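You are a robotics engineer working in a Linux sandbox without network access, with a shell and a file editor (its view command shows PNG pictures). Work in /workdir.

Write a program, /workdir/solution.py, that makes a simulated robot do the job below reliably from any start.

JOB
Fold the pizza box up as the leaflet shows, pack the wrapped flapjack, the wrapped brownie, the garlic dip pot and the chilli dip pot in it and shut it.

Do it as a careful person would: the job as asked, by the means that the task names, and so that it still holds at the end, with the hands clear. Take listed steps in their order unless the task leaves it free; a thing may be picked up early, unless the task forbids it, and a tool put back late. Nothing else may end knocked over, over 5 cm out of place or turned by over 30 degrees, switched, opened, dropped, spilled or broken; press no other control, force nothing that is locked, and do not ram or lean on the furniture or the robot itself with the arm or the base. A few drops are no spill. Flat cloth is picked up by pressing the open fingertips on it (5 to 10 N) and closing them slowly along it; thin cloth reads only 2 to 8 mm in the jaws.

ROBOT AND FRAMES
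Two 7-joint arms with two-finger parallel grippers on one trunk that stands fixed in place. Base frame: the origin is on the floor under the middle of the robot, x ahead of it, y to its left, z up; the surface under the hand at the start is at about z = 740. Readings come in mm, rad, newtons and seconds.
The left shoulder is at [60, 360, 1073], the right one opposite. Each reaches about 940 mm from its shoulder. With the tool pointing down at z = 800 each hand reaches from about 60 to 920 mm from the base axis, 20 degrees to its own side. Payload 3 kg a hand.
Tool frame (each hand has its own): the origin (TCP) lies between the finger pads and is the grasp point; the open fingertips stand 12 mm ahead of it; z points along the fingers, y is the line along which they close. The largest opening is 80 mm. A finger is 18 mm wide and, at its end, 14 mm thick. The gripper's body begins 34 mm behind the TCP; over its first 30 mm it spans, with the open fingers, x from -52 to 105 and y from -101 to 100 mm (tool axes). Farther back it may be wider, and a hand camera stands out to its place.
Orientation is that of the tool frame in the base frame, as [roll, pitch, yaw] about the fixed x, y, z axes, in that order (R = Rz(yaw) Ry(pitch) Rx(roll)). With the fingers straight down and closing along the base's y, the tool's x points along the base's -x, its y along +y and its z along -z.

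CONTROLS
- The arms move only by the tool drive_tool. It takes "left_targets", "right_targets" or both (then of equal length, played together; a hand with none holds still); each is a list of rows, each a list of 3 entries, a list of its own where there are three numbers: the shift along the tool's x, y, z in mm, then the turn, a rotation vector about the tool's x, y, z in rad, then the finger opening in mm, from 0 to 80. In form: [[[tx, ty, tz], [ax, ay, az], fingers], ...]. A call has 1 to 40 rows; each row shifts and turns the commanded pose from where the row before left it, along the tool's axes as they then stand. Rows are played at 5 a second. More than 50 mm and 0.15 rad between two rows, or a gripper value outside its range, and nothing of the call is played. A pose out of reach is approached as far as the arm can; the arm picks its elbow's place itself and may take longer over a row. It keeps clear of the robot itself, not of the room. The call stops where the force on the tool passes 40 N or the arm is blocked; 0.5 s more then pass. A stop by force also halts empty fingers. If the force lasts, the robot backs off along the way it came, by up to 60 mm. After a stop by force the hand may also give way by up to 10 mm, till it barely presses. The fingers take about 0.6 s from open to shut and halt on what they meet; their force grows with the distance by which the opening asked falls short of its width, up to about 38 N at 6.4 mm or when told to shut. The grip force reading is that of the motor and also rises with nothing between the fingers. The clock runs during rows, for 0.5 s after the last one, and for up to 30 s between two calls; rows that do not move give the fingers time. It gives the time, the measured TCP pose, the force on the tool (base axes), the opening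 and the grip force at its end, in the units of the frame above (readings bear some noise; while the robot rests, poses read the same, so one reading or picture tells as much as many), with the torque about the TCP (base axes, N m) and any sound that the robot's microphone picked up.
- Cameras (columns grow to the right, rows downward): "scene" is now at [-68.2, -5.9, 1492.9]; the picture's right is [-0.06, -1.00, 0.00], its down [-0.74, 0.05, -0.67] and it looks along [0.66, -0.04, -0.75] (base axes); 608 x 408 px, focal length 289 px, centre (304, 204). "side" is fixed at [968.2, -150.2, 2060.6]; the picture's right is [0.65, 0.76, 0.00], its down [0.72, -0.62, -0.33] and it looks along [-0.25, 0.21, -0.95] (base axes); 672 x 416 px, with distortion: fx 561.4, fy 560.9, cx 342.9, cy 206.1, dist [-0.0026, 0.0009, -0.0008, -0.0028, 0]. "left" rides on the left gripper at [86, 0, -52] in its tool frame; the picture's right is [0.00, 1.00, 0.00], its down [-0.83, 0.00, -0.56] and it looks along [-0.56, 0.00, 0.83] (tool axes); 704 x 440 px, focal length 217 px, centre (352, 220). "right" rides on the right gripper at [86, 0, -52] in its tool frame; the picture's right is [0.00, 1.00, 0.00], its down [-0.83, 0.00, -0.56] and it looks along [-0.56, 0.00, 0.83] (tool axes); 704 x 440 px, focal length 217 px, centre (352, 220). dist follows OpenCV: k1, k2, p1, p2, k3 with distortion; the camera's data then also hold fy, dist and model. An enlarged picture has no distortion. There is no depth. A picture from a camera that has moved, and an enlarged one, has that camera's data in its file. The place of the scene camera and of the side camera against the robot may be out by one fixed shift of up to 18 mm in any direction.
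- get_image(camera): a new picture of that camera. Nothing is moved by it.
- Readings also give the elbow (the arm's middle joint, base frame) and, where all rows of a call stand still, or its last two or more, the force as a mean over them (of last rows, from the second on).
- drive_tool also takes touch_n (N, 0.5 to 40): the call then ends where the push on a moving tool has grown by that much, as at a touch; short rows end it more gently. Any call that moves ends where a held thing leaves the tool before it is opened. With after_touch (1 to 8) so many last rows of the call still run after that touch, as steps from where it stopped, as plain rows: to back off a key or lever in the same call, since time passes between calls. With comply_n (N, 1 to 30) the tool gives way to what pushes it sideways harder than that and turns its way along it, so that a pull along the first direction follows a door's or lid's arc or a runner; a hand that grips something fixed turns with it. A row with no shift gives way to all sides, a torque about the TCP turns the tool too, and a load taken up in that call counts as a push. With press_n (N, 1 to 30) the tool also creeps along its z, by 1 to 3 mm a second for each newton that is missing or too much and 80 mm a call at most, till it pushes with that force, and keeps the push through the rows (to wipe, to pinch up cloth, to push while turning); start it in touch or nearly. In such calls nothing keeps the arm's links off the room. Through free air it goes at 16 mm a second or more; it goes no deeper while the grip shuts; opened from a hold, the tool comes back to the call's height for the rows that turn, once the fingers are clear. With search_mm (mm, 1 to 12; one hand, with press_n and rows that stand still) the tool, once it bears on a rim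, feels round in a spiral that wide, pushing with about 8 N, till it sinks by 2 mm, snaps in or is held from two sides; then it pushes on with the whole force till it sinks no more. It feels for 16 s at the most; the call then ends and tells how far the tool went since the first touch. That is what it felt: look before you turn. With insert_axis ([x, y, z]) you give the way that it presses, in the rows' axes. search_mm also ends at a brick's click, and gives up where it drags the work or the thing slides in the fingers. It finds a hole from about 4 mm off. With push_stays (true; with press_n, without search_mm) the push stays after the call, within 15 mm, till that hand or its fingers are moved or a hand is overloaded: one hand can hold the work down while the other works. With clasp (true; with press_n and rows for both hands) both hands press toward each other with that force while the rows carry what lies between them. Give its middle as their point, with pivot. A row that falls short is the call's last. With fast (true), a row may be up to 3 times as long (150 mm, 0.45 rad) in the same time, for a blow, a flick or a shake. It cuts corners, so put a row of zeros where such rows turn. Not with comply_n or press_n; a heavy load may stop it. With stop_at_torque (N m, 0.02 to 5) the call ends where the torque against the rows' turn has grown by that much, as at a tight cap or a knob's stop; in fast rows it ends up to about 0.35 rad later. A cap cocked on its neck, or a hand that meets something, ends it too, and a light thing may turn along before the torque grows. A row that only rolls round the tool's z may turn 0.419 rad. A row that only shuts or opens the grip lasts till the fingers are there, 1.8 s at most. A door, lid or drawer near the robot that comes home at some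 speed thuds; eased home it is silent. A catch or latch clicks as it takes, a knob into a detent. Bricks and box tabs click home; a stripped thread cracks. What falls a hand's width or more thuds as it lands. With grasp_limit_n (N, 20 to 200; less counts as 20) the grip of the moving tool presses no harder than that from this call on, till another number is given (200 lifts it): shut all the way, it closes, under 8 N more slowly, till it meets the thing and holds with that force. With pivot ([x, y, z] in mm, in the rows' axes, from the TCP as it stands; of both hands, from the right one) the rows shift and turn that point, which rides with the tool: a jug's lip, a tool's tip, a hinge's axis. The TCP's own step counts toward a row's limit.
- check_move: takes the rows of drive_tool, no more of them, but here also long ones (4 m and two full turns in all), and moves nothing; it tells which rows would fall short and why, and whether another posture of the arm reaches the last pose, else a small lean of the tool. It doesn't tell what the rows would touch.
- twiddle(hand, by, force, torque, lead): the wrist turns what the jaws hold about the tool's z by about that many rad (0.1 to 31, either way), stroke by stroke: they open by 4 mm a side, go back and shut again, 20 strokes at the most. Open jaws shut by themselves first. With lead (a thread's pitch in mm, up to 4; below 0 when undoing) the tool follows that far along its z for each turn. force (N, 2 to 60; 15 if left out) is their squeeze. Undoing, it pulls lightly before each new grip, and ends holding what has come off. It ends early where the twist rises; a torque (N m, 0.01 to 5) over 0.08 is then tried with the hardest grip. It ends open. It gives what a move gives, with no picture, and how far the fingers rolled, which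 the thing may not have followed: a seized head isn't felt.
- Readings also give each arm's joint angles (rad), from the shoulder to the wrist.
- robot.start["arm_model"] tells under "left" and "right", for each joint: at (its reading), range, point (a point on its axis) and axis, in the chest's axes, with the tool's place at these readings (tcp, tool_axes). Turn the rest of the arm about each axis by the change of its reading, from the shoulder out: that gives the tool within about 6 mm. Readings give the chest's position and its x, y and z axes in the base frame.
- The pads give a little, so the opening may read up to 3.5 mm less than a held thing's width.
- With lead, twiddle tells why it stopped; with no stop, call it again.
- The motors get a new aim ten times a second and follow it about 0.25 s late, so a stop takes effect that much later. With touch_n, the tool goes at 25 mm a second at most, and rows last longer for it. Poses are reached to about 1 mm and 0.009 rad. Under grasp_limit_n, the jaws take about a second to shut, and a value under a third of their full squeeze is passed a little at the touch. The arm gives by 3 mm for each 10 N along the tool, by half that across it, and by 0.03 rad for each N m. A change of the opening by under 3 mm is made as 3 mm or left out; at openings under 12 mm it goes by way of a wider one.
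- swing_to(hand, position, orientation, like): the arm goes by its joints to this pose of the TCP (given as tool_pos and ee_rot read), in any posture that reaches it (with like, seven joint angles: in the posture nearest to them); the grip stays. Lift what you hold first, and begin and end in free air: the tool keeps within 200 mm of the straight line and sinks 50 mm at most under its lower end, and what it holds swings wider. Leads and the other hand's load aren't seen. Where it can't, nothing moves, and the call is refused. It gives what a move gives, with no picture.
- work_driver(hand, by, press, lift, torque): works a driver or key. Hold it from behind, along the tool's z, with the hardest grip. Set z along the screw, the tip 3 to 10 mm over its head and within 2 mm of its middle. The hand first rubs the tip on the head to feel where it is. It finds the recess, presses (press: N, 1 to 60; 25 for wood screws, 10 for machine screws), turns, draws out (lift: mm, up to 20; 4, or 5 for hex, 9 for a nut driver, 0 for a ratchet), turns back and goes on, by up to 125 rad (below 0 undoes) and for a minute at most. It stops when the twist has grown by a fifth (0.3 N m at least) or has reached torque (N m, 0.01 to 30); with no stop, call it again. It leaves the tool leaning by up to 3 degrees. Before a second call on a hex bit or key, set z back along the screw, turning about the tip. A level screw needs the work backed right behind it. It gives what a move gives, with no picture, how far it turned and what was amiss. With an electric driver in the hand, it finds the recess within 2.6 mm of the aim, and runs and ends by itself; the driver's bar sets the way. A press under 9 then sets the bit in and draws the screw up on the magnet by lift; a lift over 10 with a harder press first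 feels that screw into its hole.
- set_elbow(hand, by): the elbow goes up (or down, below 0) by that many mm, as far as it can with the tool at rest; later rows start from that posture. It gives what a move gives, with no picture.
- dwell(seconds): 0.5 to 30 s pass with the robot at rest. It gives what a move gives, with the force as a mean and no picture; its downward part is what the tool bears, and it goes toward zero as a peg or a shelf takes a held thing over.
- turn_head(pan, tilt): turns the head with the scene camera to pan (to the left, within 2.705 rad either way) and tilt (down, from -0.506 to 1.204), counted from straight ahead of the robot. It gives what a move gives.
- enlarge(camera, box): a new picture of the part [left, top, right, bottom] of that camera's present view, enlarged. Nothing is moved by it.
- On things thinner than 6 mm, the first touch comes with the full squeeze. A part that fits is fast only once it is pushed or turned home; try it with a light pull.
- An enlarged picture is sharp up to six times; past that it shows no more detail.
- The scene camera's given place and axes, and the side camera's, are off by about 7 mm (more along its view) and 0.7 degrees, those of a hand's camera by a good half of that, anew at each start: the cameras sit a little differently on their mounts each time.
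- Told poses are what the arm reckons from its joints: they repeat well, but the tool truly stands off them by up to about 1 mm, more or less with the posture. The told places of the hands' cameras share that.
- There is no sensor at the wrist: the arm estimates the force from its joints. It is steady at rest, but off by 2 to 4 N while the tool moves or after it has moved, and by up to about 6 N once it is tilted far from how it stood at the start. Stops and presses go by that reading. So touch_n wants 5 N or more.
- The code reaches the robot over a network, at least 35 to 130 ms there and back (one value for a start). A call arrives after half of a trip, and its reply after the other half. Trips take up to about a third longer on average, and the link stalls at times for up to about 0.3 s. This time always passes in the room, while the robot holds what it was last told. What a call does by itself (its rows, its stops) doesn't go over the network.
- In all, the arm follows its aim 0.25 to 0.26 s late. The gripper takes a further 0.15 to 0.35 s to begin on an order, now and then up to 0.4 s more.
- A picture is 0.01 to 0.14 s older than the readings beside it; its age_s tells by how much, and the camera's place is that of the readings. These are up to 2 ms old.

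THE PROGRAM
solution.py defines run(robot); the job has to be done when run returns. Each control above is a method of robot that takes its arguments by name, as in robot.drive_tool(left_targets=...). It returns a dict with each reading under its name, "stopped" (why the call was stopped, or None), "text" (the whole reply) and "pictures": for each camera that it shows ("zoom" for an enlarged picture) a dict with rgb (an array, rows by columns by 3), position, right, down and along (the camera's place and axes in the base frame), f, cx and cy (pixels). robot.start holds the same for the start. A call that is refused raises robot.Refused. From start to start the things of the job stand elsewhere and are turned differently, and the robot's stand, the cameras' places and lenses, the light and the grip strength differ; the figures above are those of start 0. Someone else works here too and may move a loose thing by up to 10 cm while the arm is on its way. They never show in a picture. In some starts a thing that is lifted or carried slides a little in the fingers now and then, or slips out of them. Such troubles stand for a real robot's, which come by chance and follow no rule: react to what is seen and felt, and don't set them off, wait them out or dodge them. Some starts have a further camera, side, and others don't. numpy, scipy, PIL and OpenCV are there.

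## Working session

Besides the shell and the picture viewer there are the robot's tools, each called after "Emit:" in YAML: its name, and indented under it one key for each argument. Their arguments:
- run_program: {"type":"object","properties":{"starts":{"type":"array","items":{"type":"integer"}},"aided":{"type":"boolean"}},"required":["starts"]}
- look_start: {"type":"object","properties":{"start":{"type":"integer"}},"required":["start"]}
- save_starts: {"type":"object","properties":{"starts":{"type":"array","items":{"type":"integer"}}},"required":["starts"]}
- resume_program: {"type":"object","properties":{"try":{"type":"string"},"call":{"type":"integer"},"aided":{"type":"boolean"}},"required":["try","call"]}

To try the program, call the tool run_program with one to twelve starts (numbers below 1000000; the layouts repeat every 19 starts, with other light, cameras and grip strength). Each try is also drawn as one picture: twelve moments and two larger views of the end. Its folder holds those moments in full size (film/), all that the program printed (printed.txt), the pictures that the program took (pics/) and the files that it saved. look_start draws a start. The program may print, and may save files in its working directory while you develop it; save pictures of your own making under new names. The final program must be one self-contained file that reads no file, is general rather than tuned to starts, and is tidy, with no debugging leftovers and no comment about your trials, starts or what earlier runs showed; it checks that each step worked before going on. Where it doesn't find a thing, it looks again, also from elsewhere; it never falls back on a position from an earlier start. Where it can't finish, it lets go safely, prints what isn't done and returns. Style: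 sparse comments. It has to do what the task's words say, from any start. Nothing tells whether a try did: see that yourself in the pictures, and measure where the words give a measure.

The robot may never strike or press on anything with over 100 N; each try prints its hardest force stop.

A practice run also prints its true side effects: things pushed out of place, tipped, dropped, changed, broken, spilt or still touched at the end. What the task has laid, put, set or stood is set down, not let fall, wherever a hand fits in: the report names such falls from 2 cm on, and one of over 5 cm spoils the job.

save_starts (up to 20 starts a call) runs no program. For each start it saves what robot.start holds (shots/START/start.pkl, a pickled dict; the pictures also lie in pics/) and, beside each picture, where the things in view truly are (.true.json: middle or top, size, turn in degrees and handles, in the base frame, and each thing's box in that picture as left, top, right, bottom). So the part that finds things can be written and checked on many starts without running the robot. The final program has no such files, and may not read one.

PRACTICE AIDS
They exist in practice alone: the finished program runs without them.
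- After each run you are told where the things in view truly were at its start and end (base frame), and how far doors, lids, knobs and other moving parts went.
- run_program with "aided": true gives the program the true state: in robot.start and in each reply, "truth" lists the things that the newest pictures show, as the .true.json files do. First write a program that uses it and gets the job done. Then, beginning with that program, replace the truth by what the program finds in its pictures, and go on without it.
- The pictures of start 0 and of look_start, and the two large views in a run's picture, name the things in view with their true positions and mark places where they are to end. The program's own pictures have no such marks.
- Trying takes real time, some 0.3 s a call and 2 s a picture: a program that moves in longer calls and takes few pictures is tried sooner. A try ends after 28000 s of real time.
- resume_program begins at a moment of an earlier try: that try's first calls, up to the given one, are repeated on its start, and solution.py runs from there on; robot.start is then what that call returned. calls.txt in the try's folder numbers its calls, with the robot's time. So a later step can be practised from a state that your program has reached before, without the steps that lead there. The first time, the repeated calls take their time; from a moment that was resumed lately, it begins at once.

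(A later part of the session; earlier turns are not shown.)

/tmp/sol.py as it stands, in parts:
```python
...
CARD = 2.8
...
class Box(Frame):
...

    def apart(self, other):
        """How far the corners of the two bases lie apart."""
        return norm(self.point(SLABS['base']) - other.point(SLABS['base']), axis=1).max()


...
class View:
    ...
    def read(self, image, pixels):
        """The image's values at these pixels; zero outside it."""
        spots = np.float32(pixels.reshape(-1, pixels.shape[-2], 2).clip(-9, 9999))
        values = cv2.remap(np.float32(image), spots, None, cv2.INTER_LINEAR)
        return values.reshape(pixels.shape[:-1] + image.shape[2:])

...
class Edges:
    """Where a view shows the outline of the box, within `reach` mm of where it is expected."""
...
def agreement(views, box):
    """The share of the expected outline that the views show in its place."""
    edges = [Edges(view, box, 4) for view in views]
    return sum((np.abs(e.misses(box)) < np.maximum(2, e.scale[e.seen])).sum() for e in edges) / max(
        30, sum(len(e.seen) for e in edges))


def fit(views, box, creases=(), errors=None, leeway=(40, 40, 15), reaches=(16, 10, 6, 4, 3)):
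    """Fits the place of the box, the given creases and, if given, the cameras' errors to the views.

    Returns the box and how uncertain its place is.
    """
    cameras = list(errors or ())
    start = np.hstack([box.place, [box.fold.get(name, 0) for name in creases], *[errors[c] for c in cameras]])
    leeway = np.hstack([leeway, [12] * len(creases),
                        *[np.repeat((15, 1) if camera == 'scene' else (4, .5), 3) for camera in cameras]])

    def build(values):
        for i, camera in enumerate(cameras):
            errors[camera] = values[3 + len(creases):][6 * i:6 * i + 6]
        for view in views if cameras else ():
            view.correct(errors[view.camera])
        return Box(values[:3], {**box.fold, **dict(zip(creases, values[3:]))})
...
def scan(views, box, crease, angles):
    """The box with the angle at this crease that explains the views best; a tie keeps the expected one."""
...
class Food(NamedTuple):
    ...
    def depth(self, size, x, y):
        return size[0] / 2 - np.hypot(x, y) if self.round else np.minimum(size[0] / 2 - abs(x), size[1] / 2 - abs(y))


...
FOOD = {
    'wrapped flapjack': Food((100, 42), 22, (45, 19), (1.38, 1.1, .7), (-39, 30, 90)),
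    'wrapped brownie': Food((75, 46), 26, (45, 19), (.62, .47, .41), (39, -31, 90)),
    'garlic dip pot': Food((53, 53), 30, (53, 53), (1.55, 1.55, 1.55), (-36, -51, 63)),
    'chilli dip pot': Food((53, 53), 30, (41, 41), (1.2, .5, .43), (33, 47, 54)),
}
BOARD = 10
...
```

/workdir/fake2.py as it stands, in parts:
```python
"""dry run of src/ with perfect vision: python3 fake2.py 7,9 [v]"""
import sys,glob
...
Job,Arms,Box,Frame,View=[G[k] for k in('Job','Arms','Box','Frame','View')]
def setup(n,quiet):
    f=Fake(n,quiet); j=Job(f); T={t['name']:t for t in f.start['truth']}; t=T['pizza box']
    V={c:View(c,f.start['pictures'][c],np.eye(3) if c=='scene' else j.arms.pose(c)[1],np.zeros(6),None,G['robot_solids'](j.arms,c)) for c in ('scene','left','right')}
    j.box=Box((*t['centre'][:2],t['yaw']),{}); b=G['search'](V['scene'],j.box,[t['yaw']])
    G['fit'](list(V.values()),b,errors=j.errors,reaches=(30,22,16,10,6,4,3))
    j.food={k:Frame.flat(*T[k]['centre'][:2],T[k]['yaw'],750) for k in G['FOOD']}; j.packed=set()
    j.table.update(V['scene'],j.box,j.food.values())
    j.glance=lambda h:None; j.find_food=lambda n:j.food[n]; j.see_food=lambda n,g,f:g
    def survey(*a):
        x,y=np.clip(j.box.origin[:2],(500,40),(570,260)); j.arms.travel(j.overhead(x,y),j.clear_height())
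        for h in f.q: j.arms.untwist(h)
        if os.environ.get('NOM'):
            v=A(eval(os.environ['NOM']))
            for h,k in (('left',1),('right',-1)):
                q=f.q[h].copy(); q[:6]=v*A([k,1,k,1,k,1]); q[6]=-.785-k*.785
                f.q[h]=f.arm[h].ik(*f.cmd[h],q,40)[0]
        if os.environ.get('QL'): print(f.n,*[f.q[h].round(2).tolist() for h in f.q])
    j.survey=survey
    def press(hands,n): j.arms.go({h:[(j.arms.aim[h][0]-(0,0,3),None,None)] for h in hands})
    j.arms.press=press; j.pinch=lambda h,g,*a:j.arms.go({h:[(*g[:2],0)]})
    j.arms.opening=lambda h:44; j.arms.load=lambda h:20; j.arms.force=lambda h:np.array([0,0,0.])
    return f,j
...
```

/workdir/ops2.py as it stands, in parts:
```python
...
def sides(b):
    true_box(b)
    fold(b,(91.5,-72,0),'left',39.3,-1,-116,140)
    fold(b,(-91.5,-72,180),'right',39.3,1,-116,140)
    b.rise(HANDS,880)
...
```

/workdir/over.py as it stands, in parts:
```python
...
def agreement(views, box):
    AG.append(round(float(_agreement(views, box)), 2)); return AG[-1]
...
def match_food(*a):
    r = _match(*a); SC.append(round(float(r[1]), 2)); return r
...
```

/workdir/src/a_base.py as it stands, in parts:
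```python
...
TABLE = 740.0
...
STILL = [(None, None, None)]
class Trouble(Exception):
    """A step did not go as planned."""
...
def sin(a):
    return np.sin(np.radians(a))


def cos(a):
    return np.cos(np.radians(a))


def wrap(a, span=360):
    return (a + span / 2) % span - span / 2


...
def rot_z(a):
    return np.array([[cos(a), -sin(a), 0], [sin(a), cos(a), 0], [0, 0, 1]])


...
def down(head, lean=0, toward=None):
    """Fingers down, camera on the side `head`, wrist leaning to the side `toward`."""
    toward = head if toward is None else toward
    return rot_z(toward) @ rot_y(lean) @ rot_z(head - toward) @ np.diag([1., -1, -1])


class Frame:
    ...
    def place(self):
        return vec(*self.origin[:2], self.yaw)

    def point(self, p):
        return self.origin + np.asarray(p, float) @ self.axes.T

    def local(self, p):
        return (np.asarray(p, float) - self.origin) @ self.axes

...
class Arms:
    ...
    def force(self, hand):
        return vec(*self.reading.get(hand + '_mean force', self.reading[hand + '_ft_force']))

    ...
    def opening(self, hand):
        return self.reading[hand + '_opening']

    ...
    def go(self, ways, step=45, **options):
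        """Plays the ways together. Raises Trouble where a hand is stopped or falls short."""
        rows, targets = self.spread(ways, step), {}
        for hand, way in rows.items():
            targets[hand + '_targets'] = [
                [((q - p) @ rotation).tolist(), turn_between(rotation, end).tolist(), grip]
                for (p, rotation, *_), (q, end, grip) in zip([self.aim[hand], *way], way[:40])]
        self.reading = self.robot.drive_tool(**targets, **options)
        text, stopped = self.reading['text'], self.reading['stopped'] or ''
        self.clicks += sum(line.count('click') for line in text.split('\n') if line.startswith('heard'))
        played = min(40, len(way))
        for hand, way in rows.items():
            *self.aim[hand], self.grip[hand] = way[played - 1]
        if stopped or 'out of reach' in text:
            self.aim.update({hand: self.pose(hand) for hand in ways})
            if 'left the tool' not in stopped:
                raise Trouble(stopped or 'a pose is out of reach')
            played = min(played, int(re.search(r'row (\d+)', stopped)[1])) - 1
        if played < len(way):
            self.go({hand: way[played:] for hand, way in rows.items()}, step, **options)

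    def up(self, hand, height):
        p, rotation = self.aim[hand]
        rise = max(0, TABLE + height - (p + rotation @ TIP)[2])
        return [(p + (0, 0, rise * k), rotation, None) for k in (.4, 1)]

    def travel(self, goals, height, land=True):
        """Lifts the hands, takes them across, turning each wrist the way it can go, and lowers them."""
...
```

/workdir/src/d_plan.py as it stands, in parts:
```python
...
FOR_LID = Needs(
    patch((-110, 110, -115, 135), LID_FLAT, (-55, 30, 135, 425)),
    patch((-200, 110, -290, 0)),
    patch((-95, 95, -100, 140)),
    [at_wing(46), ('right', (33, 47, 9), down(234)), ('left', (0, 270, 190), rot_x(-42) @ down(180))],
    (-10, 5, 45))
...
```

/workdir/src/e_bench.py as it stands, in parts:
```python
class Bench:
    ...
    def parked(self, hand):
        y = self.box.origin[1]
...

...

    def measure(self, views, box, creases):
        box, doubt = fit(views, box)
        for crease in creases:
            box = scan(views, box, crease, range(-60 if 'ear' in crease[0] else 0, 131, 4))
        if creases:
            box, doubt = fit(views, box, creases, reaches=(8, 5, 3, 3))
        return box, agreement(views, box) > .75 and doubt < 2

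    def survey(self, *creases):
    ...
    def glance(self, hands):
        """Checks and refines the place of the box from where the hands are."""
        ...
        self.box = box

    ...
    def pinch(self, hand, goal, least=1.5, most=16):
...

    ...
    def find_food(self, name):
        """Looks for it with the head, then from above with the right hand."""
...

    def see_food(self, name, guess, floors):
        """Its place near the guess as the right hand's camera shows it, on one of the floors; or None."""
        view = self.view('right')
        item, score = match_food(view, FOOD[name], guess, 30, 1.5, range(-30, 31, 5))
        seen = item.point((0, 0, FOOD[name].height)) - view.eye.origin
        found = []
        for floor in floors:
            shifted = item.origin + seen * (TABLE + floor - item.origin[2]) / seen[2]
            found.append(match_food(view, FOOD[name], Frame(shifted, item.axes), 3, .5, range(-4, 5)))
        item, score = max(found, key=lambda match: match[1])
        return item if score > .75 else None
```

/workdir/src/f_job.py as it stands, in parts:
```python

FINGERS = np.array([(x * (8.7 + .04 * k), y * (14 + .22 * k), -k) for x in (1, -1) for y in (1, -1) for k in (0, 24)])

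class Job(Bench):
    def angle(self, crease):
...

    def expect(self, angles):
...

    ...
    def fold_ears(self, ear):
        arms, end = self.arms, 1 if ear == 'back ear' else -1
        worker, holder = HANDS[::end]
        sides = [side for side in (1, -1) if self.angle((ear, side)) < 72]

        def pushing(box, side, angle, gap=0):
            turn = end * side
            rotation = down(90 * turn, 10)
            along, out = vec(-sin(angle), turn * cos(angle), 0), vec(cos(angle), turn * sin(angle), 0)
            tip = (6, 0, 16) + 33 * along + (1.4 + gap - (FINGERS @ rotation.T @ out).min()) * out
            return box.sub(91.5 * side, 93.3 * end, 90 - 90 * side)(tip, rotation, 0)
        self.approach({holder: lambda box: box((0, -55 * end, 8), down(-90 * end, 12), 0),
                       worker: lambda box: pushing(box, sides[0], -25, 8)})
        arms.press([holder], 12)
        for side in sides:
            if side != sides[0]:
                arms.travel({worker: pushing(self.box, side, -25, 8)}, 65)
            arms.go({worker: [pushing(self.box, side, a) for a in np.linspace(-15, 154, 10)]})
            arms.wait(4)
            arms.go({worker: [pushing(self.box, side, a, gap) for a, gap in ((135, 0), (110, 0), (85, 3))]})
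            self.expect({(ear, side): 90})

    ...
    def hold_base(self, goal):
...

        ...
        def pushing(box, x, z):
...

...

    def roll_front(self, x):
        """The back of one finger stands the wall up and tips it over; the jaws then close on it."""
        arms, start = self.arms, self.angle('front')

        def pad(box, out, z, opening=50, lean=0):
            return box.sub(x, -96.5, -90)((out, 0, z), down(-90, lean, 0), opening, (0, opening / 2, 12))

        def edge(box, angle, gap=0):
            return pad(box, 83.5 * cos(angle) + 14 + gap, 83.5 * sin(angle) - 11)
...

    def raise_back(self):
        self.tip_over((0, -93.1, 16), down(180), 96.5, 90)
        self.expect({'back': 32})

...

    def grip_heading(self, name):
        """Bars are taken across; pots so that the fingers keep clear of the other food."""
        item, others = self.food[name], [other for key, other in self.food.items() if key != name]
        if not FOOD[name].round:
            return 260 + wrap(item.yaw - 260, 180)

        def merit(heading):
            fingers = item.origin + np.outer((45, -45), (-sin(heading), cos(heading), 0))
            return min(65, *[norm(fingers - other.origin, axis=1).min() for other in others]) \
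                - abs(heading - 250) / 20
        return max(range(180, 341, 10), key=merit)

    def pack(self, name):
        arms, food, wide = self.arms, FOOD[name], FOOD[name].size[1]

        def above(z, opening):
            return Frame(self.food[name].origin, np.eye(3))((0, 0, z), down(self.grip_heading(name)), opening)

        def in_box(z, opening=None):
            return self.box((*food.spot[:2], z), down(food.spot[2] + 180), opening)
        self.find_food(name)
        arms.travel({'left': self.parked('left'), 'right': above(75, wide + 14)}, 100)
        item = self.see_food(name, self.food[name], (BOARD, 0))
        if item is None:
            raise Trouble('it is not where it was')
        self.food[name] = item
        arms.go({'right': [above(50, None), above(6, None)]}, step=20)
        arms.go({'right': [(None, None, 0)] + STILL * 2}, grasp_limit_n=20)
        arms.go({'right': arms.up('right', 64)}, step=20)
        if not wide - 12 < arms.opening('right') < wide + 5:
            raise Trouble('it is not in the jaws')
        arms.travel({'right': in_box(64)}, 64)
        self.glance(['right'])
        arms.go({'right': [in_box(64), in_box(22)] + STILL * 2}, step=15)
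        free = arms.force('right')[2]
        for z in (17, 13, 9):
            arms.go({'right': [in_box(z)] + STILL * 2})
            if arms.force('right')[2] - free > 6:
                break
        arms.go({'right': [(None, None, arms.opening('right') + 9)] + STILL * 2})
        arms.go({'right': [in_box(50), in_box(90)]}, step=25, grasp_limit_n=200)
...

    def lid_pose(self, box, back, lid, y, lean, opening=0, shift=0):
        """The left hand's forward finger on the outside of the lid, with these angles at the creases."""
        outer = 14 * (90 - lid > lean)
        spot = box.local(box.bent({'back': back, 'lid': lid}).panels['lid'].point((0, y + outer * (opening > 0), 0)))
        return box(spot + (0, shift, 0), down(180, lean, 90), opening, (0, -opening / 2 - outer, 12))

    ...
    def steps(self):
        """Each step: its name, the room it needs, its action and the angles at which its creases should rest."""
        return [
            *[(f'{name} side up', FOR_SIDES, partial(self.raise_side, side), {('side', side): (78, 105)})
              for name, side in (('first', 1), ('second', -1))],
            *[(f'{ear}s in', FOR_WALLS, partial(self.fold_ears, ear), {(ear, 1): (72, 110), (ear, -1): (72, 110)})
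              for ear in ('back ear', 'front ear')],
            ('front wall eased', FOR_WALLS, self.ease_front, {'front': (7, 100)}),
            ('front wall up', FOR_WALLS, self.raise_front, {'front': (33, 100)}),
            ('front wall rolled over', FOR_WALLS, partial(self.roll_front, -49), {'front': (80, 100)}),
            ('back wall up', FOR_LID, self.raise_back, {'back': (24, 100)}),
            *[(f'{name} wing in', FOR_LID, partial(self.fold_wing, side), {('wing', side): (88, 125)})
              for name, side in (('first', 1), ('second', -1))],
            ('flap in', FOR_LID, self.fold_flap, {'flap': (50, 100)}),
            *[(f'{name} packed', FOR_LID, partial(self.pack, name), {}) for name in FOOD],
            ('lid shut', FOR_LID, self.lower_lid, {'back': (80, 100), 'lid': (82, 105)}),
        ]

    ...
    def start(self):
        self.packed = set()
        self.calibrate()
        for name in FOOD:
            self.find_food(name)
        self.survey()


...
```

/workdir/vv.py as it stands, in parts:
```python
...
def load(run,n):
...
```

View /workdir/v/a.png

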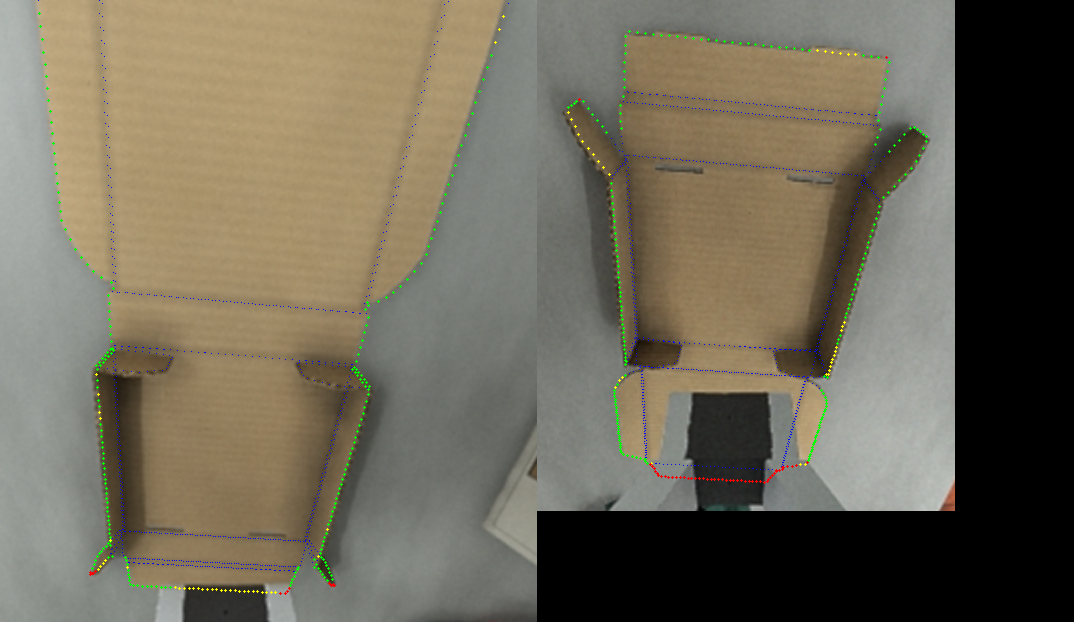

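```bash
cd /workdir && python3 - <<'E'
def sub(p,*pairs):
    s=open(p).read()
    for a,b in pairs:
        assert a in s,a
        s=s.replace(a,b)
    open(p,'w').write(s)
def between(p,a,b,new):
    s=open(p).read(); i=s.index(a); j=s.index(b,i) if b else len(s); open(p,'w').write(s[:i]+new+s[j:])
open('ed.py','w').write('''def sub(p,*pairs):
    p='/workdir/src/'+[f for f in __import__('os').listdir('/workdir/src') if f[0]==p][0] if len(p)==1 else p
    s=open(p).read()
    for a,b in pairs:
        assert a in s,a
        s=s.replace(a,b)
    open(p,'w').write(s)
def between(p,a,b,new):
    p='/workdir/src/'+[f for f in __import__('os').listdir('/workdir/src') if f[0]==p][0] if len(p)==1 else p
    s=open(p).read(); i=s.index(a); j=s.index(b,i) if b else len(s); open(p,'w').write(s[:i]+new+s[j:])
''')
from ed import *
sub('a',("            if 'left the tool' not in stopped:","            if 'left the tool' not in stopped or not all(self.grip[hand] for hand in ways):"))
between('b','\n    def apart',None,'')
sub('c',("np.maximum(2, e.scale[e.seen])","np.maximum(2.8, e.scale[e.seen])"),("edges = [Edges(view, box, 4) for view in views]","edges = [Edges(view, box, 5) for view in views]"),("[12] * len(creases)","[8] * len(creases)"))
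between('e','    def measure','    def survey','''    def measure(self, views, box, creases):
        box, _ = fit(views, box)
        for crease in creases:
            box = scan(views, box, crease, range(-60 if 'ear' in crease[0] else 0, 131, 4))
        box, doubt = fit(views, box, list(box.fold), reaches=(10, 6, 4, 3))
        return box, agreement(views, box) > .72 and doubt < 2

''')
between('e','    def see_food',None,'''    def see_food(self, name, guess):
        """Its place near the guess as the right hand's camera shows it, or None."""
        view, food = self.view('right'), FOOD[name]
        item, _ = match_food(view, food, guess, 30, 1.5, range(-30, 31, 5))
        sight, found = item.point((0, 0, food.height)) - view.eye.origin, []
        for floor in (CARD,) if self.in_box(item) else (BOARD, 0):
            under = item.origin + sight * (TABLE + floor - item.origin[2]) / sight[2]
            found.append(match_food(view, food, Frame(under, item.axes), 3, .5, range(-4, 5)))
        item, score = max(found, key=lambda match: match[1])
        return item if score > .75 else None

    def in_box(self, item):
        return np.abs(self.box.local(item.origin)[:2]).max() < 85
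''')
sub('f',("""        sides = [side for side in (1, -1) if self.angle((ear, side)) < 72]
""","""        starts = {side: min(-25, self.angle((ear, side))) for side in (1, -1) if self.angle((ear, side)) < 65}
        first = max(starts)
"""),("pushing(box, sides[0], -25, 8)","pushing(box, first, starts[first], 8)"),
("""        for side in sides:
            if side != sides[0]:
                arms.travel({worker: pushing(self.box, side, -25, 8)}, 65)
            arms.go({worker: [pushing(self.box, side, a) for a in np.linspace(-15, 154, 10)]})""",
"""        for side, start in starts.items():
            if side != first:
                arms.travel({worker: pushing(self.box, side, start, 8)}, 65)
            arms.go({worker: [pushing(self.box, side, a) for a in np.linspace(start + 10, 154, 10)]})"""),
("(72, 110), (ear, -1): (72, 110)","(65, 180), (ear, -1): (65, 180)"),("partial(self.roll_front, -49)","self.roll_front"),
("        self.packed = set()\n",""))
between('f','    def roll_front','    def raise_back','''    def roll_front(self):
        """The back of one finger stands the wall up and tips it over; the jaws then close on it."""
        arms, start, curled = self.arms, self.angle('front'), self.angle('inner') > 30

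        def pad(box, out, z, opening=50, lean=0):
            return box.sub(-49, -96.5, -90)((out, 0, z), down(-90, lean, 0), opening, (0, opening / 2, 12))

        def edge(box, angle, gap=0):
            return pad(box, 83.5 * cos(angle) + 14 + gap, 83.5 * sin(angle) - 11)
        self.hold_base(lambda box: pad(box, -44, 22, 80) if curled else edge(box, start, 12))
        if curled:
            arms.go({'right': [pad(self.box, -77, 22, 80), pad(self.box, -45, 22, 48)]}, step=7)
        else:
            self.glance(['right'])
            box = self.box
            way = [edge(box, a) for a in np.linspace(start, 68, 3)] + [pad(box, 30, 77), pad(box, 15, 81)]
            arms.go({'right': way}, step=10)
            way = [pad(box, 14 - 41 * sin(a) + 1.4 * cos(a), 40.5 + 41 * cos(a) + 1.4 * sin(a), 50, a / 6)
                   for a in (10, 20, 30, 40, 48, 55)]
            arms.go({'right': way + [pad(box, -31, 55, 50, 12), pad(box, -39.5, 40, 50, 12)]}, step=7)
        self.expect({'front': 52, 'top': 55, 'inner': 62})
        for a in (15, 30, 45, 55, 65, 75, 85)[curled:]:
            out, lean = -6.8 - 32.5 * cos(a) - 1.4 * sin(a), 12 * max(0, 1 - a / 65)
            z = 40.5 - 32.5 * sin(a) + 1.4 * cos(a) - np.interp(a, (55, 75), (4, 0))
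            arms.go({'right': [pad(self.box, out, z, (2.5 - out + 3 * (a < 20)) / cos(lean), lean)]}, step=6)
            if arms.load('right') > 28:
                raise Trouble('the wall jams')
        self.latch_tabs()

    def latch_tabs(self):
        """Pinches the double wall and rocks it inward until both tabs have clicked into their slots."""
        arms = self.arms

        def astride(x, lean, opening, z=21.5):
            return self.box.sub(x, -96.5, -90)((-3.4, 0, z - lean * .08), down(-90, -lean, 0), opening, (0, 0, 4))
        arms.clicks = 0
        for x in (-49, 49):
            if x > 0:
                arms.go({'right': [astride(x, 0, 30, 60), astride(x, 0, 30, 17)]}, step=25)
            self.pinch('right', astride(x, 0, 0, 17))
            arms.go({'left': arms.up('left', 60) + [self.box((30, 220, 100), down(90, 18))]})
            for lean in (4, 8, 12, 16, 20):
                arms.go({'right': [astride(x, lean, 0)] + STILL * 2})
                if arms.clicks > 1:
                    break
            arms.go({'right': [astride(x, lean, 30)] + STILL + [astride(x, 0, 30, 60)]})
            if arms.clicks > 1:
                return self.expect({'front': 89.5, 'top': 80, 'inner': 99})

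''')
between('f','    def grip_heading','    def lid_pose','''    def grip_heading(self, name):
        """Bars are taken across; pots so that the fingers keep clear of the other food and the walls."""
        item, food = self.food[name], FOOD[name]
        if not food.round:
            return 260 + wrap(item.yaw - 260, 180)

        def merit(heading):
            tips = item.point([(x, y * s, 0) for x in (-9, 9) for y in (34, 48) for s in (1, -1)]
                              @ rot_z(heading - item.yaw).T)
            gaps = [-FOOD[key].depth(FOOD[key].size, *other.local(tips).T[:2]).max()
                    for key, other in self.food.items() if key != name]
            walls = np.abs(np.abs(self.box.local(tips)[:, :2]).max(1) - 91).min() - 3
            return min(14, walls, *gaps) - abs(heading - 250) / 30
        return max(range(170, 351, 5), key=merit)

    def spot(self, name):
        x, y, yaw = FOOD[name].spot
        return Frame(self.box.point((x, y, CARD)), self.box.axes @ rot_z(yaw))

    def lies_packed(self, name):
        item = self.see_food(name, self.spot(name))
        if item is not None:
            self.food[name] = item
        return item is not None and norm(item.origin - self.spot(name).origin) < 8

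    def pick_up(self, name):
        """Returns the frame and heading with which it can be put back."""
        arms, width = self.arms, FOOD[name].size[1]

        def above(z):
            return Frame(self.food[name].origin, np.eye(3))((0, 0, z), down(self.grip_heading(name)), width + 14)
        for _ in range(4):
            arms.travel({'left': self.parked('left'), 'right': above(70)}, 80)
            item = self.see_food(name, self.food[name])
            steady = item is not None and norm((item.origin - self.food[name].origin)[:2]) < 12
            self.food[name] = item or self.find_food(name)
            if steady:
                break
        else:
            raise Trouble('it is not where it was')
        arms.go({'right': [above(50), above(GRIP_HEIGHT)]}, step=15)
        arms.go({'right': [(None, None, 0)] + STILL * 2}, grasp_limit_n=20)
        if not width - 12 < arms.opening('right') < width + 5:
            raise Trouble('it is not in the jaws')
        return Frame(item.origin, rot_z(self.grip_heading(name) - 180))

    def set_down(self, place):
        """Lowers the food until something bears it, and lets go."""
        arms = self.arms

        def at(z):
            return place((0, 0, GRIP_HEIGHT + z), down(180))
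        arms.travel({'right': at(0)}, CARRY_HEIGHT, land=False)
        arms.go({'right': [at(13)] + STILL * 2}, step=15)
        free = arms.force('right')[2]
        for z in (8, 4, 0):
            arms.go({'right': [at(z)] + STILL * 2})
            if arms.force('right')[2] - free > 6:
                break
        arms.go({'right': [(None, None, arms.opening('right') + 9)] + STILL * 2})
        arms.go({'right': [at(40), at(80)]}, step=25, grasp_limit_n=200)

    def pack(self, name):
        arms = self.arms
        home = self.pick_up(name)
        try:
            arms.go({'right': arms.up('right', CARRY_HEIGHT)}, step=15)
            arms.travel({'right': self.spot(name)((0, 0, 0), down(180))}, CARRY_HEIGHT, land=False)
            self.glance(['right'])
            self.set_down(self.spot(name))
        except Trouble:
            if arms.grip['right'] == 0 and arms.opening('right') > 25:
                self.set_down(home)
            raise
        self.food[name] = self.spot(name)
        if not self.lies_packed(name):
            raise Trouble('it does not lie in its place')

    def count_food(self):
        for name in FOOD:
            self.arms.travel({'left': self.parked('left'), 'right': self.spot(name)((0, 0, 86), down(180))}, 80)
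            if not self.lies_packed(name):
                self.pack(name)

''')
sub('f',("FINGERS = ","GRIP_HEIGHT, CARRY_HEIGHT = 6, 55  # of the fingertips, over the food's underside and over the table\nFINGERS = "),
("            ('lid shut'","            ('food counted', FOR_LID, self.count_food, {}),\n            ('lid shut'"),
('"""Returns the frame and heading with which it can be put back."""','"""Returns the place to which it can be put back."""'))
sub('fake2.py',("j.see_food=lambda n,g,f:g","j.see_food=lambda n,g:g"))
E
python3 fake2.py 7,9 && ./build dev
```

```text
!! call 107 roll_front:939<carry_out:1196 r: err 0 j7 0.88 hh,ha,aa,table [14. 23.  2. 27.]
!! call 135 roll_front:939<carry_out:1196 r: err 0 j7 0.87 hh,ha,aa,table [14. 24.  5. 27.]
!! call 163 roll_front:939<carry_out:1196 r: err 0 j7 0.86 hh,ha,aa,table [14. 27.  8. 27.]
7: [605. 203.  90.] first side up [560. 210.  90.] m31 back ears in [530. 180. -10.] m22 back wall up [440. 110.   5.] m36 | time 571 calls 301 low [14. 23.  2. 21.] issues 3 j6 -0.03@198 -0.33@213 swings 2 j5 1.6@295 0.9@235
!! call 102 latch_tabs:970<roll_front:955<carry_out:1196 r: err 27 j2 0.21 hh,ha,aa,table [150. 195. 126.  29.]
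!! call 103 latch_tabs:970<roll_front:955<carry_out:1196 r: err 30 j2 0.21 hh,ha,aa,table [150. 190. 123.  21.]
!! call 104 latch_tabs:973<roll_front:955<carry_out:1196 r: err 30 j2 0.21 hh,ha,aa,table [150. 190. 123.  21.]
!! call 109 roll_front:939<carry_out:1196 r: err 0 j2 0.70 hh,ha,aa,table [14. 36. 14. 27.]
!! call 130 latch_tabs:970<roll_front:955<carry_out:1196 r: err 21 j2 0.28 hh,ha,aa,table [150. 198. 129.  29.]
!! call 131 latch_tabs:970<roll_front:955<carry_out:1196 r: err 34 j2 0.43 hh,ha,aa,table [150. 193. 126.  21.]
!! call 132 latch_tabs:973<roll_front:955<carry_out:1196 r: err 276 j2 0.00 hh,ha,aa,table [150. 193. 122.  21.]
!! call 133 travel:189 l: err 0 j4 0.59 r: err 678 j2 0.00 hh,ha,aa,table [150. 125. 195.  33.]
!! call 134 travel:189<approach:747<hold_base:910 l: err 0 j4 0.59 r: err 678 j2 0.00 hh,ha,aa,table [42. 27. 93. 33.]
!! call 135 travel:189<approach:749<hold_base:910 l: err 0 j4 0.74 r: err 440 j2 0.00 hh,ha,aa,table [42. 27. 18. 30.]
!! call 137 roll_front:939<carry_out:1196 r: err 317 j2 0.00 hh,ha,aa,table [14. 36. -4. 27.]
!! call 138 roll_front:952<carry_out:1196 r: err 360 j2 0.00 hh,ha,aa,table [35. 48.  9. 27.]
!! call 139 roll_front:952<carry_out:1196 r: err 344 j2 0.00 hh,ha,aa,table [39. 49. 11. 27.]
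!! call 140 roll_front:952<carry_out:1196 r: err 306 j2 0.00 hh,ha,aa,table [40. 50.  9. 27.]
!! call 141 roll_front:952<carry_out:1196 r: err 292 j2 0.00 hh,ha,aa,table [40. 51.  8. 27.]
!! call 142 roll_front:952<carry_out:1196 r: err 298 j2 0.00 hh,ha,aa,table [41. 50. 10. 27.]
!! call 143 roll_front:952<carry_out:1196 r: err 302 j2 0.00 hh,ha,aa,table [42. 49. 11. 27.]
!! call 144  r: err 306 j2 0.00 hh,ha,aa,table [43. 49. 12. 27.]
!! call 146 latch_tabs:970<roll_front:955<carry_out:1196 r: err 275 j2 0.00 hh,ha,aa,table [150. 171. 181.  40.]
!! call 147 latch_tabs:970<roll_front:955<carry_out:1196 r: err 235 j2 0.00 hh,ha,aa,table [150. 168. 177.  42.]
!! call 148 latch_tabs:970<roll_front:955<carry_out:1196 r: err 194 j2 0.00 hh,ha,aa,table [150. 166. 173.  37.]
!! call 149 latch_tabs:970<roll_front:955<carry_out:1196 r: err 154 j2 0.00 hh,ha,aa,table [150. 164. 170.  29.]
!! call 150 latch_tabs:970<roll_front:955<carry_out:1196 r: err 40 j4 0.00 hh,ha,aa,table [150. 167. 134.  21.]
!! call 151 latch_tabs:973<roll_front:955<carry_out:1196 r: err 387 j2 0.00 hh,ha,aa,table [150. 165. 134.  21.]
!! call 152 latch_tabs:966<roll_front:955<carry_out:1196 r: err 368 j2 0.00 hh,ha,aa,table [150. 175. 186.  36.]
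!! call 153  r: err 167 j2 0.00 hh,ha,aa,table [150. 210. 186.  55.]
!! call 155 latch_tabs:970<roll_front:955<carry_out:1196 r: err 144 j2 0.00 hh,ha,aa,table [150. 207. 183.  52.]
!! call 156 latch_tabs:970<roll_front:955<carry_out:1196 r: err 44 j4 0.00 hh,ha,aa,table [150. 208. 154.  45.]
!! call 158 latch_tabs:970<roll_front:955<carry_out:1196 r: err 19 j2 0.28 hh,ha,aa,table [150. 193. 125.  29.]
!! call 159 latch_tabs:970<roll_front:955<carry_out:1196 r: err 27 j2 0.28 hh,ha,aa,table [150. 188. 122.  21.]
!! call 160 latch_tabs:973<roll_front:955<carry_out:1196 r: err 27 j2 0.28 hh,ha,aa,table [150. 188. 122.  21.]
!! call 165 roll_front:939<carry_out:1196 r: err 0 j2 0.70 hh,ha,aa,table [14. 36. 16. 27.]
!! call 186 latch_tabs:970<roll_front:955<carry_out:1196 r: err 21 j2 0.29 hh,ha,aa,table [150. 197. 129.  29.]
!! call 187 latch_tabs:970<roll_front:955<carry_out:1196 r: err 33 j2 0.41 hh,ha,aa,table [150. 192. 126.  21.]
!! call 188 latch_tabs:973<roll_front:955<carry_out:1196 r: err 275 j2 0.00 hh,ha,aa,table [150. 192. 123.  21.]
!! call 189 travel:189 l: err 0 j4 0.59 r: err 678 j2 0.00 hh,ha,aa,table [150. 127. 195.  33.]
!! call 190 travel:189<approach:747<carry:783 l: err 0 j4 0.59 r: err 678 j2 0.00 hh,ha,aa,table [150.  79.  61.  40.]
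!! call 193 carry:786<settle:763<carry_out:1195 l: err 0 j4 0.56 hh,ha,aa,table [150. -12. -13.  42.]
!! call 194 carry:788<settle:763<carry_out:1195 l: err 0 j4 0.56 hh,ha,aa,table [150. -12. -13.  42.]
!! call 195 travel:189 l: err 0 j4 0.47 r: err 670 j2 0.00 hh,ha,aa,table [150. -41. -13.  43.]
!! call 196 travel:189<approach:747<tip_over:898 l: err 0 j4 0.38 r: err 670 j2 0.00 hh,ha,aa,table [149. -36.  36.  52.]
!! call 197 travel:189<approach:749<tip_over:898 l: err 0 j4 0.43 hh,ha,aa,table [150. -36.   9.  62.]
!! call 198  l: err 0 j4 0.47 hh,ha,aa,table [150. -21.   9.  62.]
!! call 199 tip_over:901<raise_back:978<carry_out:1196 l: err 0 j4 0.22 hh,ha,aa,table [150. -30.  36.  62.]
!! call 200 tip_over:903<raise_back:978<carry_out:1196 l: err 0 j4 0.22 hh,ha,aa,table [150. -27.   9.  62.]
!! call 201 travel:189 l: err 0 j4 0.41 r: err 739 j2 0.00 hh,ha,aa,table [144. -56.  15.  60.]
9: [658. 279.   1.] first side up [550. 280.  85.] m9 back ears in [520. 320. -10.] m30 back wall up [400. 190.   5.] m-2 | time 574 calls 304 low [ 14. -56. -13.  21.] issues 46 j6 0.07@7 -0.34@216 swings 5 j5 1.6@200 1.3@201
```

Emit:
run_program:
  starts: [1,9,14]
  aided: true

```text
start 1: the program ran to its end; ended at 319 s after 207 calls; force stops 0; side effects: none; picture: runs/053_start1/film.png
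truly, at the start (base frame, mm): pizza box middle [602.0, 187.0, 741.0], turned 29.0 degrees; wrapped flapjack middle [574.0, -168.0, 761.0], turned 142.0 degrees; pizza box inside top [601.0, 189.0, 743.0], turned 29.0 degrees; wrapped brownie middle [526.0, -228.0, 763.0], turned 142.0 degrees; garlic dip pot middle [657.0, -131.0, 765.0], turned 142.0 degrees; chilli dip pot middle [591.0, -79.0, 765.0], turned 142.0 degrees; pizza box back wall middle [545.0, 289.0, 741.0], turned to 0.0 degrees (shut 90.0, open 0.0); pizza box right side middle [699.0, 242.0, 741.0], turned to 0.0 degrees (shut 90.0, open 0.0); pizza box right back ear middle [642.0, 342.0, 741.0], turned to 0.0 degrees (shut 90.0, open 0.0); pizza box left side middle [505.0, 133.0, 741.0], turned to 0.0 degrees (shut 90.0, open 0.0); pizza box front wall middle [659.0, 86.0, 741.0], turned to -0.0 degrees (shut 90.0, open 0.0); pizza box left back ear middle [449.0, 233.0, 741.0], turned to 0.0 degrees (shut 90.0, open 0.0); pizza box right front ear middle [757.0, 139.0, 741.0], turned to 0.0 degrees (shut 90.0, open 0.0); pizza box wall top middle [671.0, 66.0, 741.0], turned to 0.0 degrees (shut 90.0, open 0.0); pizza box lid middle [491.0, 385.0, 741.0], turned to 0.0 degrees (shut 90.0, open 0.0); pizza box right lid wing middle [578.0, 438.0, 741.0], turned to 0.0 degrees (shut 90.0, open 0.0)
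truly, at the end (base frame, mm): pizza box middle [544.0, 231.0, 742.0], turned -5.0 degrees; wrapped flapjack middle [574.0, -168.0, 761.0], turned 142.0 degrees; pizza box inside top [544.0, 233.0, 743.0], turned -5.0 degrees; wrapped brownie middle [526.0, -228.0, 763.0], turned 142.0 degrees; garlic dip pot middle [657.0, -131.0, 765.0], turned 142.0 degrees; chilli dip pot middle [591.0, -79.0, 765.0], turned 142.0 degrees; pizza box inner wall middle [530.0, 90.0, 788.0], turned to 1.4 degrees (shut 90.0, open 0.0); pizza box wall top middle [532.0, 105.0, 772.0], turned to 1.4 degrees (shut 90.0, open 0.0); pizza box front wall middle [533.0, 121.0, 755.0], turned to 45.1 degrees (shut 90.0, open 0.0); pizza box left back ear middle [481.0, 330.0, 763.0], turned to 91.3 degrees (shut 90.0, open 0.0); pizza box right front ear middle [602.0, 131.0, 761.0], turned to 89.2 degrees (shut 90.0, open 0.0); pizza box left front ear middle [465.0, 144.0, 764.0], turned to 88.7 degrees (shut 90.0, open 0.0); pizza box right back ear middle [622.0, 317.0, 761.0], turned to 89.4 degrees (shut 90.0, open 0.0); pizza box back wall middle [555.0, 347.0, 741.0], turned to -0.0 degrees (shut 90.0, open 0.0); pizza box lid middle [566.0, 457.0, 741.0], turned to 0.0 degrees (shut 90.0, open 0.0); pizza box left side middle [450.0, 240.0, 761.0], turned to 83.4 degrees (shut 90.0, open 0.0)
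truly, parts that move: pizza box back wall turns from 90 (shut) to 0 (open) degrees: 0 at the start, -2.4 to 0.2 on the way, -0 at the end; pizza box right side turns from 90 (shut) to 0 (open) degrees: 0 at the start, 0 to 158.4 on the way, 89.8 at the end; pizza box right back ear turns from 90 (shut) to 0 (open) degrees: 0 at the start, -71.9 to 155.8 on the way, 89.4 at the end; pizza box left side turns from 90 (shut) to 0 (open) degrees: 0 at the start, 0 to 148.6 on the way, 83.4 at the end; pizza box front wall turns from 90 (shut) to 0 (open) degrees: -0 at the start, -0 to 85.7 on the way, 45.1 at the end; pizza box left back ear turns from 90 (shut) to 0 (open) degrees: 0 at the start, -36.8 to 158.3 on the way, 91.3 at the end; pizza box right front ear turns from 90 (shut) to 0 (open) degrees: 0 at the start, -66.9 to 155.7 on the way, 89.2 at the end; pizza box wall top turns from 90 (shut) to 0 (open) degrees: 0 at the start, 0 to 6.2 on the way, 1.4 at the end
front wall rolled over: the box is not where it was
front wall rolled over: the box is not where it was
front wall rolled over: the box is not where it was
front wall rolled over: the box is not where it was
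Not done: front wall rolled over, back wall up, first wing in, second wing in, flap in, wrapped flapjack packe

start 9: the program ran to its end; ended at 557 s after 364 calls; force stops 2, the hardest at 42 N; side effects: none; picture: runs/053_start9/film.png
truly, at the start (base frame, mm): pizza box middle [658.0, 279.0, 741.0], turned 1.0 degrees; wrapped flapjack middle [504.0, -4.0, 761.0], turned -86.0 degrees; pizza box inside top [658.0, 281.0, 743.0], turned 1.0 degrees; wrapped brownie middle [581.0, 1.0, 763.0], turned -86.0 degrees; garlic dip pot middle [421.0, 33.0, 765.0], turned -86.0 degrees; chilli dip pot middle [426.0, -51.0, 765.0], turned -86.0 degrees; burner cap middle [595.0, -260.0, 748.0], turned -90.0 degrees; small flame crown middle [515.0, -260.0, 757.0], turned -90.0 degrees; burner head middle [550.0, -370.0, 765.0], turned -90.0 degrees; green board middle [503.0, -4.0, 745.0], turned -86.0 degrees; pizza box left back ear middle [545.0, 393.0, 741.0], turned to 0.0 degrees (shut 90.0, open 0.0); pizza box left side middle [547.0, 277.0, 741.0], turned to 0.0 degrees (shut 90.0, open 0.0); pizza box back wall middle [656.0, 395.0, 741.0], turned to 0.0 degrees (shut 90.0, open 0.0); pizza box left lid wing middle [553.0, 507.0, 741.0], turned to 0.0 degrees (shut 90.0, open 0.0); red tea towel middle [889.0, -52.0, 769.0], its own corners [[859.0, -64.0, 745.0], [868.0, -181.0, 748.0], [845.0, -18.0, 785.0], [840.0, 112.0, 763.0]], 19% lying open; pizza box lid middle [655.0, 506.0, 741.0], turned to 0.0 degrees (shut 90.0, open 0.0)
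truly, at the end (base frame, mm): pizza box middle [534.0, 305.0, 742.0], turned -6.0 degrees; wrapped flapjack middle [504.0, -4.0, 761.0], turned -86.0 degrees; pizza box inside top [534.0, 307.0, 743.0], turned -6.0 degrees; wrapped brownie middle [581.0, 1.0, 763.0], turned -86.0 degrees; garlic dip pot middle [421.0, 33.0, 765.0], turned -86.0 degrees; chilli dip pot middle [426.0, -51.0, 765.0], turned -86.0 degrees; pizza box inner wall middle [521.0, 164.0, 788.0], turned to 1.4 degrees (shut 90.0, open 0.0); pizza box wall top middle [522.0, 179.0, 771.0], turned to 1.4 degrees (shut 90.0, open 0.0); pizza box left back ear middle [472.0, 407.0, 763.0], turned to 85.1 degrees (shut 90.0, open 0.0); pizza box right back ear middle [612.0, 392.0, 761.0], turned to 88.1 degrees (shut 90.0, open 0.0); pizza box front wall middle [524.0, 195.0, 755.0], turned to 44.3 degrees (shut 90.0, open 0.0); pizza box right front ear middle [592.0, 205.0, 761.0], turned to 88.0 degrees (shut 90.0, open 0.0); pizza box back wall middle [545.0, 421.0, 742.0], turned to -0.0 degrees (shut 90.0, open 0.0); pizza box left front ear middle [456.0, 219.0, 763.0], turned to 89.6 degrees (shut 90.0, open 0.0); pizza box left side middle [441.0, 314.0, 761.0], turned to 83.6 degrees (shut 90.0, open 0.0); pizza box right side middle [625.0, 297.0, 761.0], turned to 90.0 degrees (shut 90.0, open 0.0)
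truly, parts that move: pizza box left back ear turns from 90 (shut) to 0 (open) degrees: 0 at the start, -63.4 to 147.9 on the way, 85.1 at the end; pizza box left side turns from 90 (shut) to 0 (open) degrees: 0 at the start, 0 to 156 on the way, 83.6 at the end; pizza box back wall turns from 90 (shut) to 0 (open) degrees: 0 at the start, -2.2 to 0 on the way, -0 at the end; pizza box left lid wing turns from 90 (shut) to 0 (open) degrees: 0 at the start, 0 to 0.1 on the way, 0.1 at the end; pizza box lid turns from 90 (shut) to 0 (open) degrees: 0 at the start, 0 to 0 on the way, -0 at the end; pizza box left front ear turns from 90 (shut) to 0 (open) degrees: 0 at the start, -63.5 to 156.1 on the way, 89.6 at the end; pizza box front wall turns from 90 (shut) to 0 (open) degrees: -0 at the start, -0 to 84.3 on the way, 44.3 at the end; pizza box inner wall turns from 90 (shut) to 0 (open) degrees: 0 at the start, 0 to 4.9 on the way, 1.4 at the end
second side up: stopped in row 8 (left hand): the force on the tool passed its limit at 40 N (the readings are
front wall up: stopped in row 6 (right hand): the force on the tool passed its limit at 42 N (the readings are
front wall rolled over: the box is not where it was
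front wall rolled over: the box is not where it was
front wall rolled over: the box is not where it was
front wall rolled over: the box is not where it was
Not done: front wall rolled over, back wall up, first wing in, second wing in, flap in, wrapped flapjack packe

start 14: the program ran to its end; ended at 238 s after 162 calls; force stops 1, the hardest at 40 N; side effects: none; picture: runs/053_start14/film.png
truly, at the start (base frame, mm): pizza box middle [621.0, 213.0, 741.0], turned 128.0 degrees; wrapped flapjack middle [616.0, -192.0, 761.0], turned 4.0 degrees; pizza box inside top [620.0, 212.0, 743.0], turned 128.0 degrees; wrapped brownie middle [611.0, -116.0, 763.0], turned 4.0 degrees; garlic dip pot middle [580.0, -276.0, 765.0], turned 4.0 degrees; chilli dip pot middle [664.0, -270.0, 765.0], turned 4.0 degrees; pizza box back wall middle [530.0, 141.0, 741.0], turned to 0.0 degrees (shut 90.0, open 0.0); pizza box right back ear middle [461.0, 228.0, 741.0], turned to 0.0 degrees (shut 90.0, open 0.0); pizza box right side middle [552.0, 300.0, 741.0], turned to 0.0 degrees (shut 90.0, open 0.0); green board middle [616.0, -193.0, 745.0], turned 4.0 degrees; pizza box left back ear middle [599.0, 54.0, 741.0], turned to 0.0 degrees (shut 90.0, open 0.0); small flame crown middle [565.0, -410.0, 757.0], turned -90.0 degrees; pizza box left side middle [690.0, 126.0, 741.0], turned to 0.0 degrees (shut 90.0, open 0.0); pizza box lid middle [443.0, 71.0, 741.0], turned to 0.0 degrees (shut 90.0, open 0.0); pizza box front wall middle [712.0, 285.0, 741.0], turned to -0.0 degrees (shut 90.0, open 0.0); pizza box right lid wing middle [377.0, 150.0, 741.0], turned to 0.0 degrees (shut 90.0, open 0.0)
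truly, at the end (base frame, mm): pizza box middle [585.0, 226.0, 742.0], turned 83.0 degrees; wrapped flapjack middle [616.0, -192.0, 761.0], turned 4.0 degrees; pizza box inside top [583.0, 226.0, 743.0], turned 83.0 degrees; wrapped brownie middle [611.0, -116.0, 763.0], turned 4.0 degrees; garlic dip pot middle [580.0, -276.0, 765.0], turned 4.0 degrees; chilli dip pot middle [664.0, -270.0, 765.0], turned 4.0 degrees; pizza box right side middle [596.0, 316.0, 761.0], turned to 90.5 degrees (shut 90.0, open 0.0); pizza box right back ear middle [486.0, 342.0, 761.0], turned to -31.5 degrees (shut 90.0, open 0.0); pizza box left side middle [571.0, 115.0, 742.0], turned to 0.0 degrees (shut 90.0, open 0.0); pizza box left front ear middle [688.0, 102.0, 742.0], turned to 0.1 degrees (shut 90.0, open 0.0); pizza box right front ear middle [710.0, 315.0, 761.0], turned to -31.4 degrees (shut 90.0, open 0.0); pizza box left back ear middle [457.0, 130.0, 742.0], turned to 0.0 degrees (shut 90.0, open 0.0); pizza box back wall middle [469.0, 240.0, 742.0], turned to 0.0 degrees (shut 90.0, open 0.0); pizza box front wall middle [700.0, 212.0, 742.0], turned to 0.1 degrees (shut 90.0, open 0.0); pizza box wall top middle [723.0, 209.0, 742.0], turned to -0.0 degrees (shut 90.0, open 0.0); pizza box right lid wing middle [369.0, 355.0, 742.0], turned to 0.0 degrees (shut 90.0, open 0.0)
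truly, parts that move: pizza box back wall turns from 90 (shut) to 0 (open) degrees: 0 at the start, 0 to 0 on the way, 0 at the end; pizza box right back ear turns from 90 (shut) to 0 (open) degrees: 0 at the start, -65.3 to 0.1 on the way, -31.5 at the end; pizza box right side turns from 90 (shut) to 0 (open) degrees: 0 at the start, 0 to 156.5 on the way, 90.5 at the end; pizza box left back ear turns from 90 (shut) to 0 (open) degrees: 0 at the start, 0 to 0 on the way, 0 at the end; pizza box left side turns from 90 (shut) to 0 (open) degrees: 0 at the start, 0 to 14.8 on the way, 0 at the end; pizza box lid turns from 90 (shut) to 0 (open) degrees: 0 at the start, 0 to 0 on the way, 0 at the end; pizza box front wall turns from 90 (shut) to 0 (open) degrees: -0 at the start, -0 to 0.1 on the way, 0.1 at the end; pizza box right lid wing turns from 90 (shut) to 0 (open) degrees: 0 at the start, 0 to 0 on the way, 0 at the end
second side up: stopped in row 9 (left hand): the force on the tool passed its limit at 40 N (the readings are
Not done: second side up, back ears in, front ears in, front wall eased, front wall up, front wall rolled over
```

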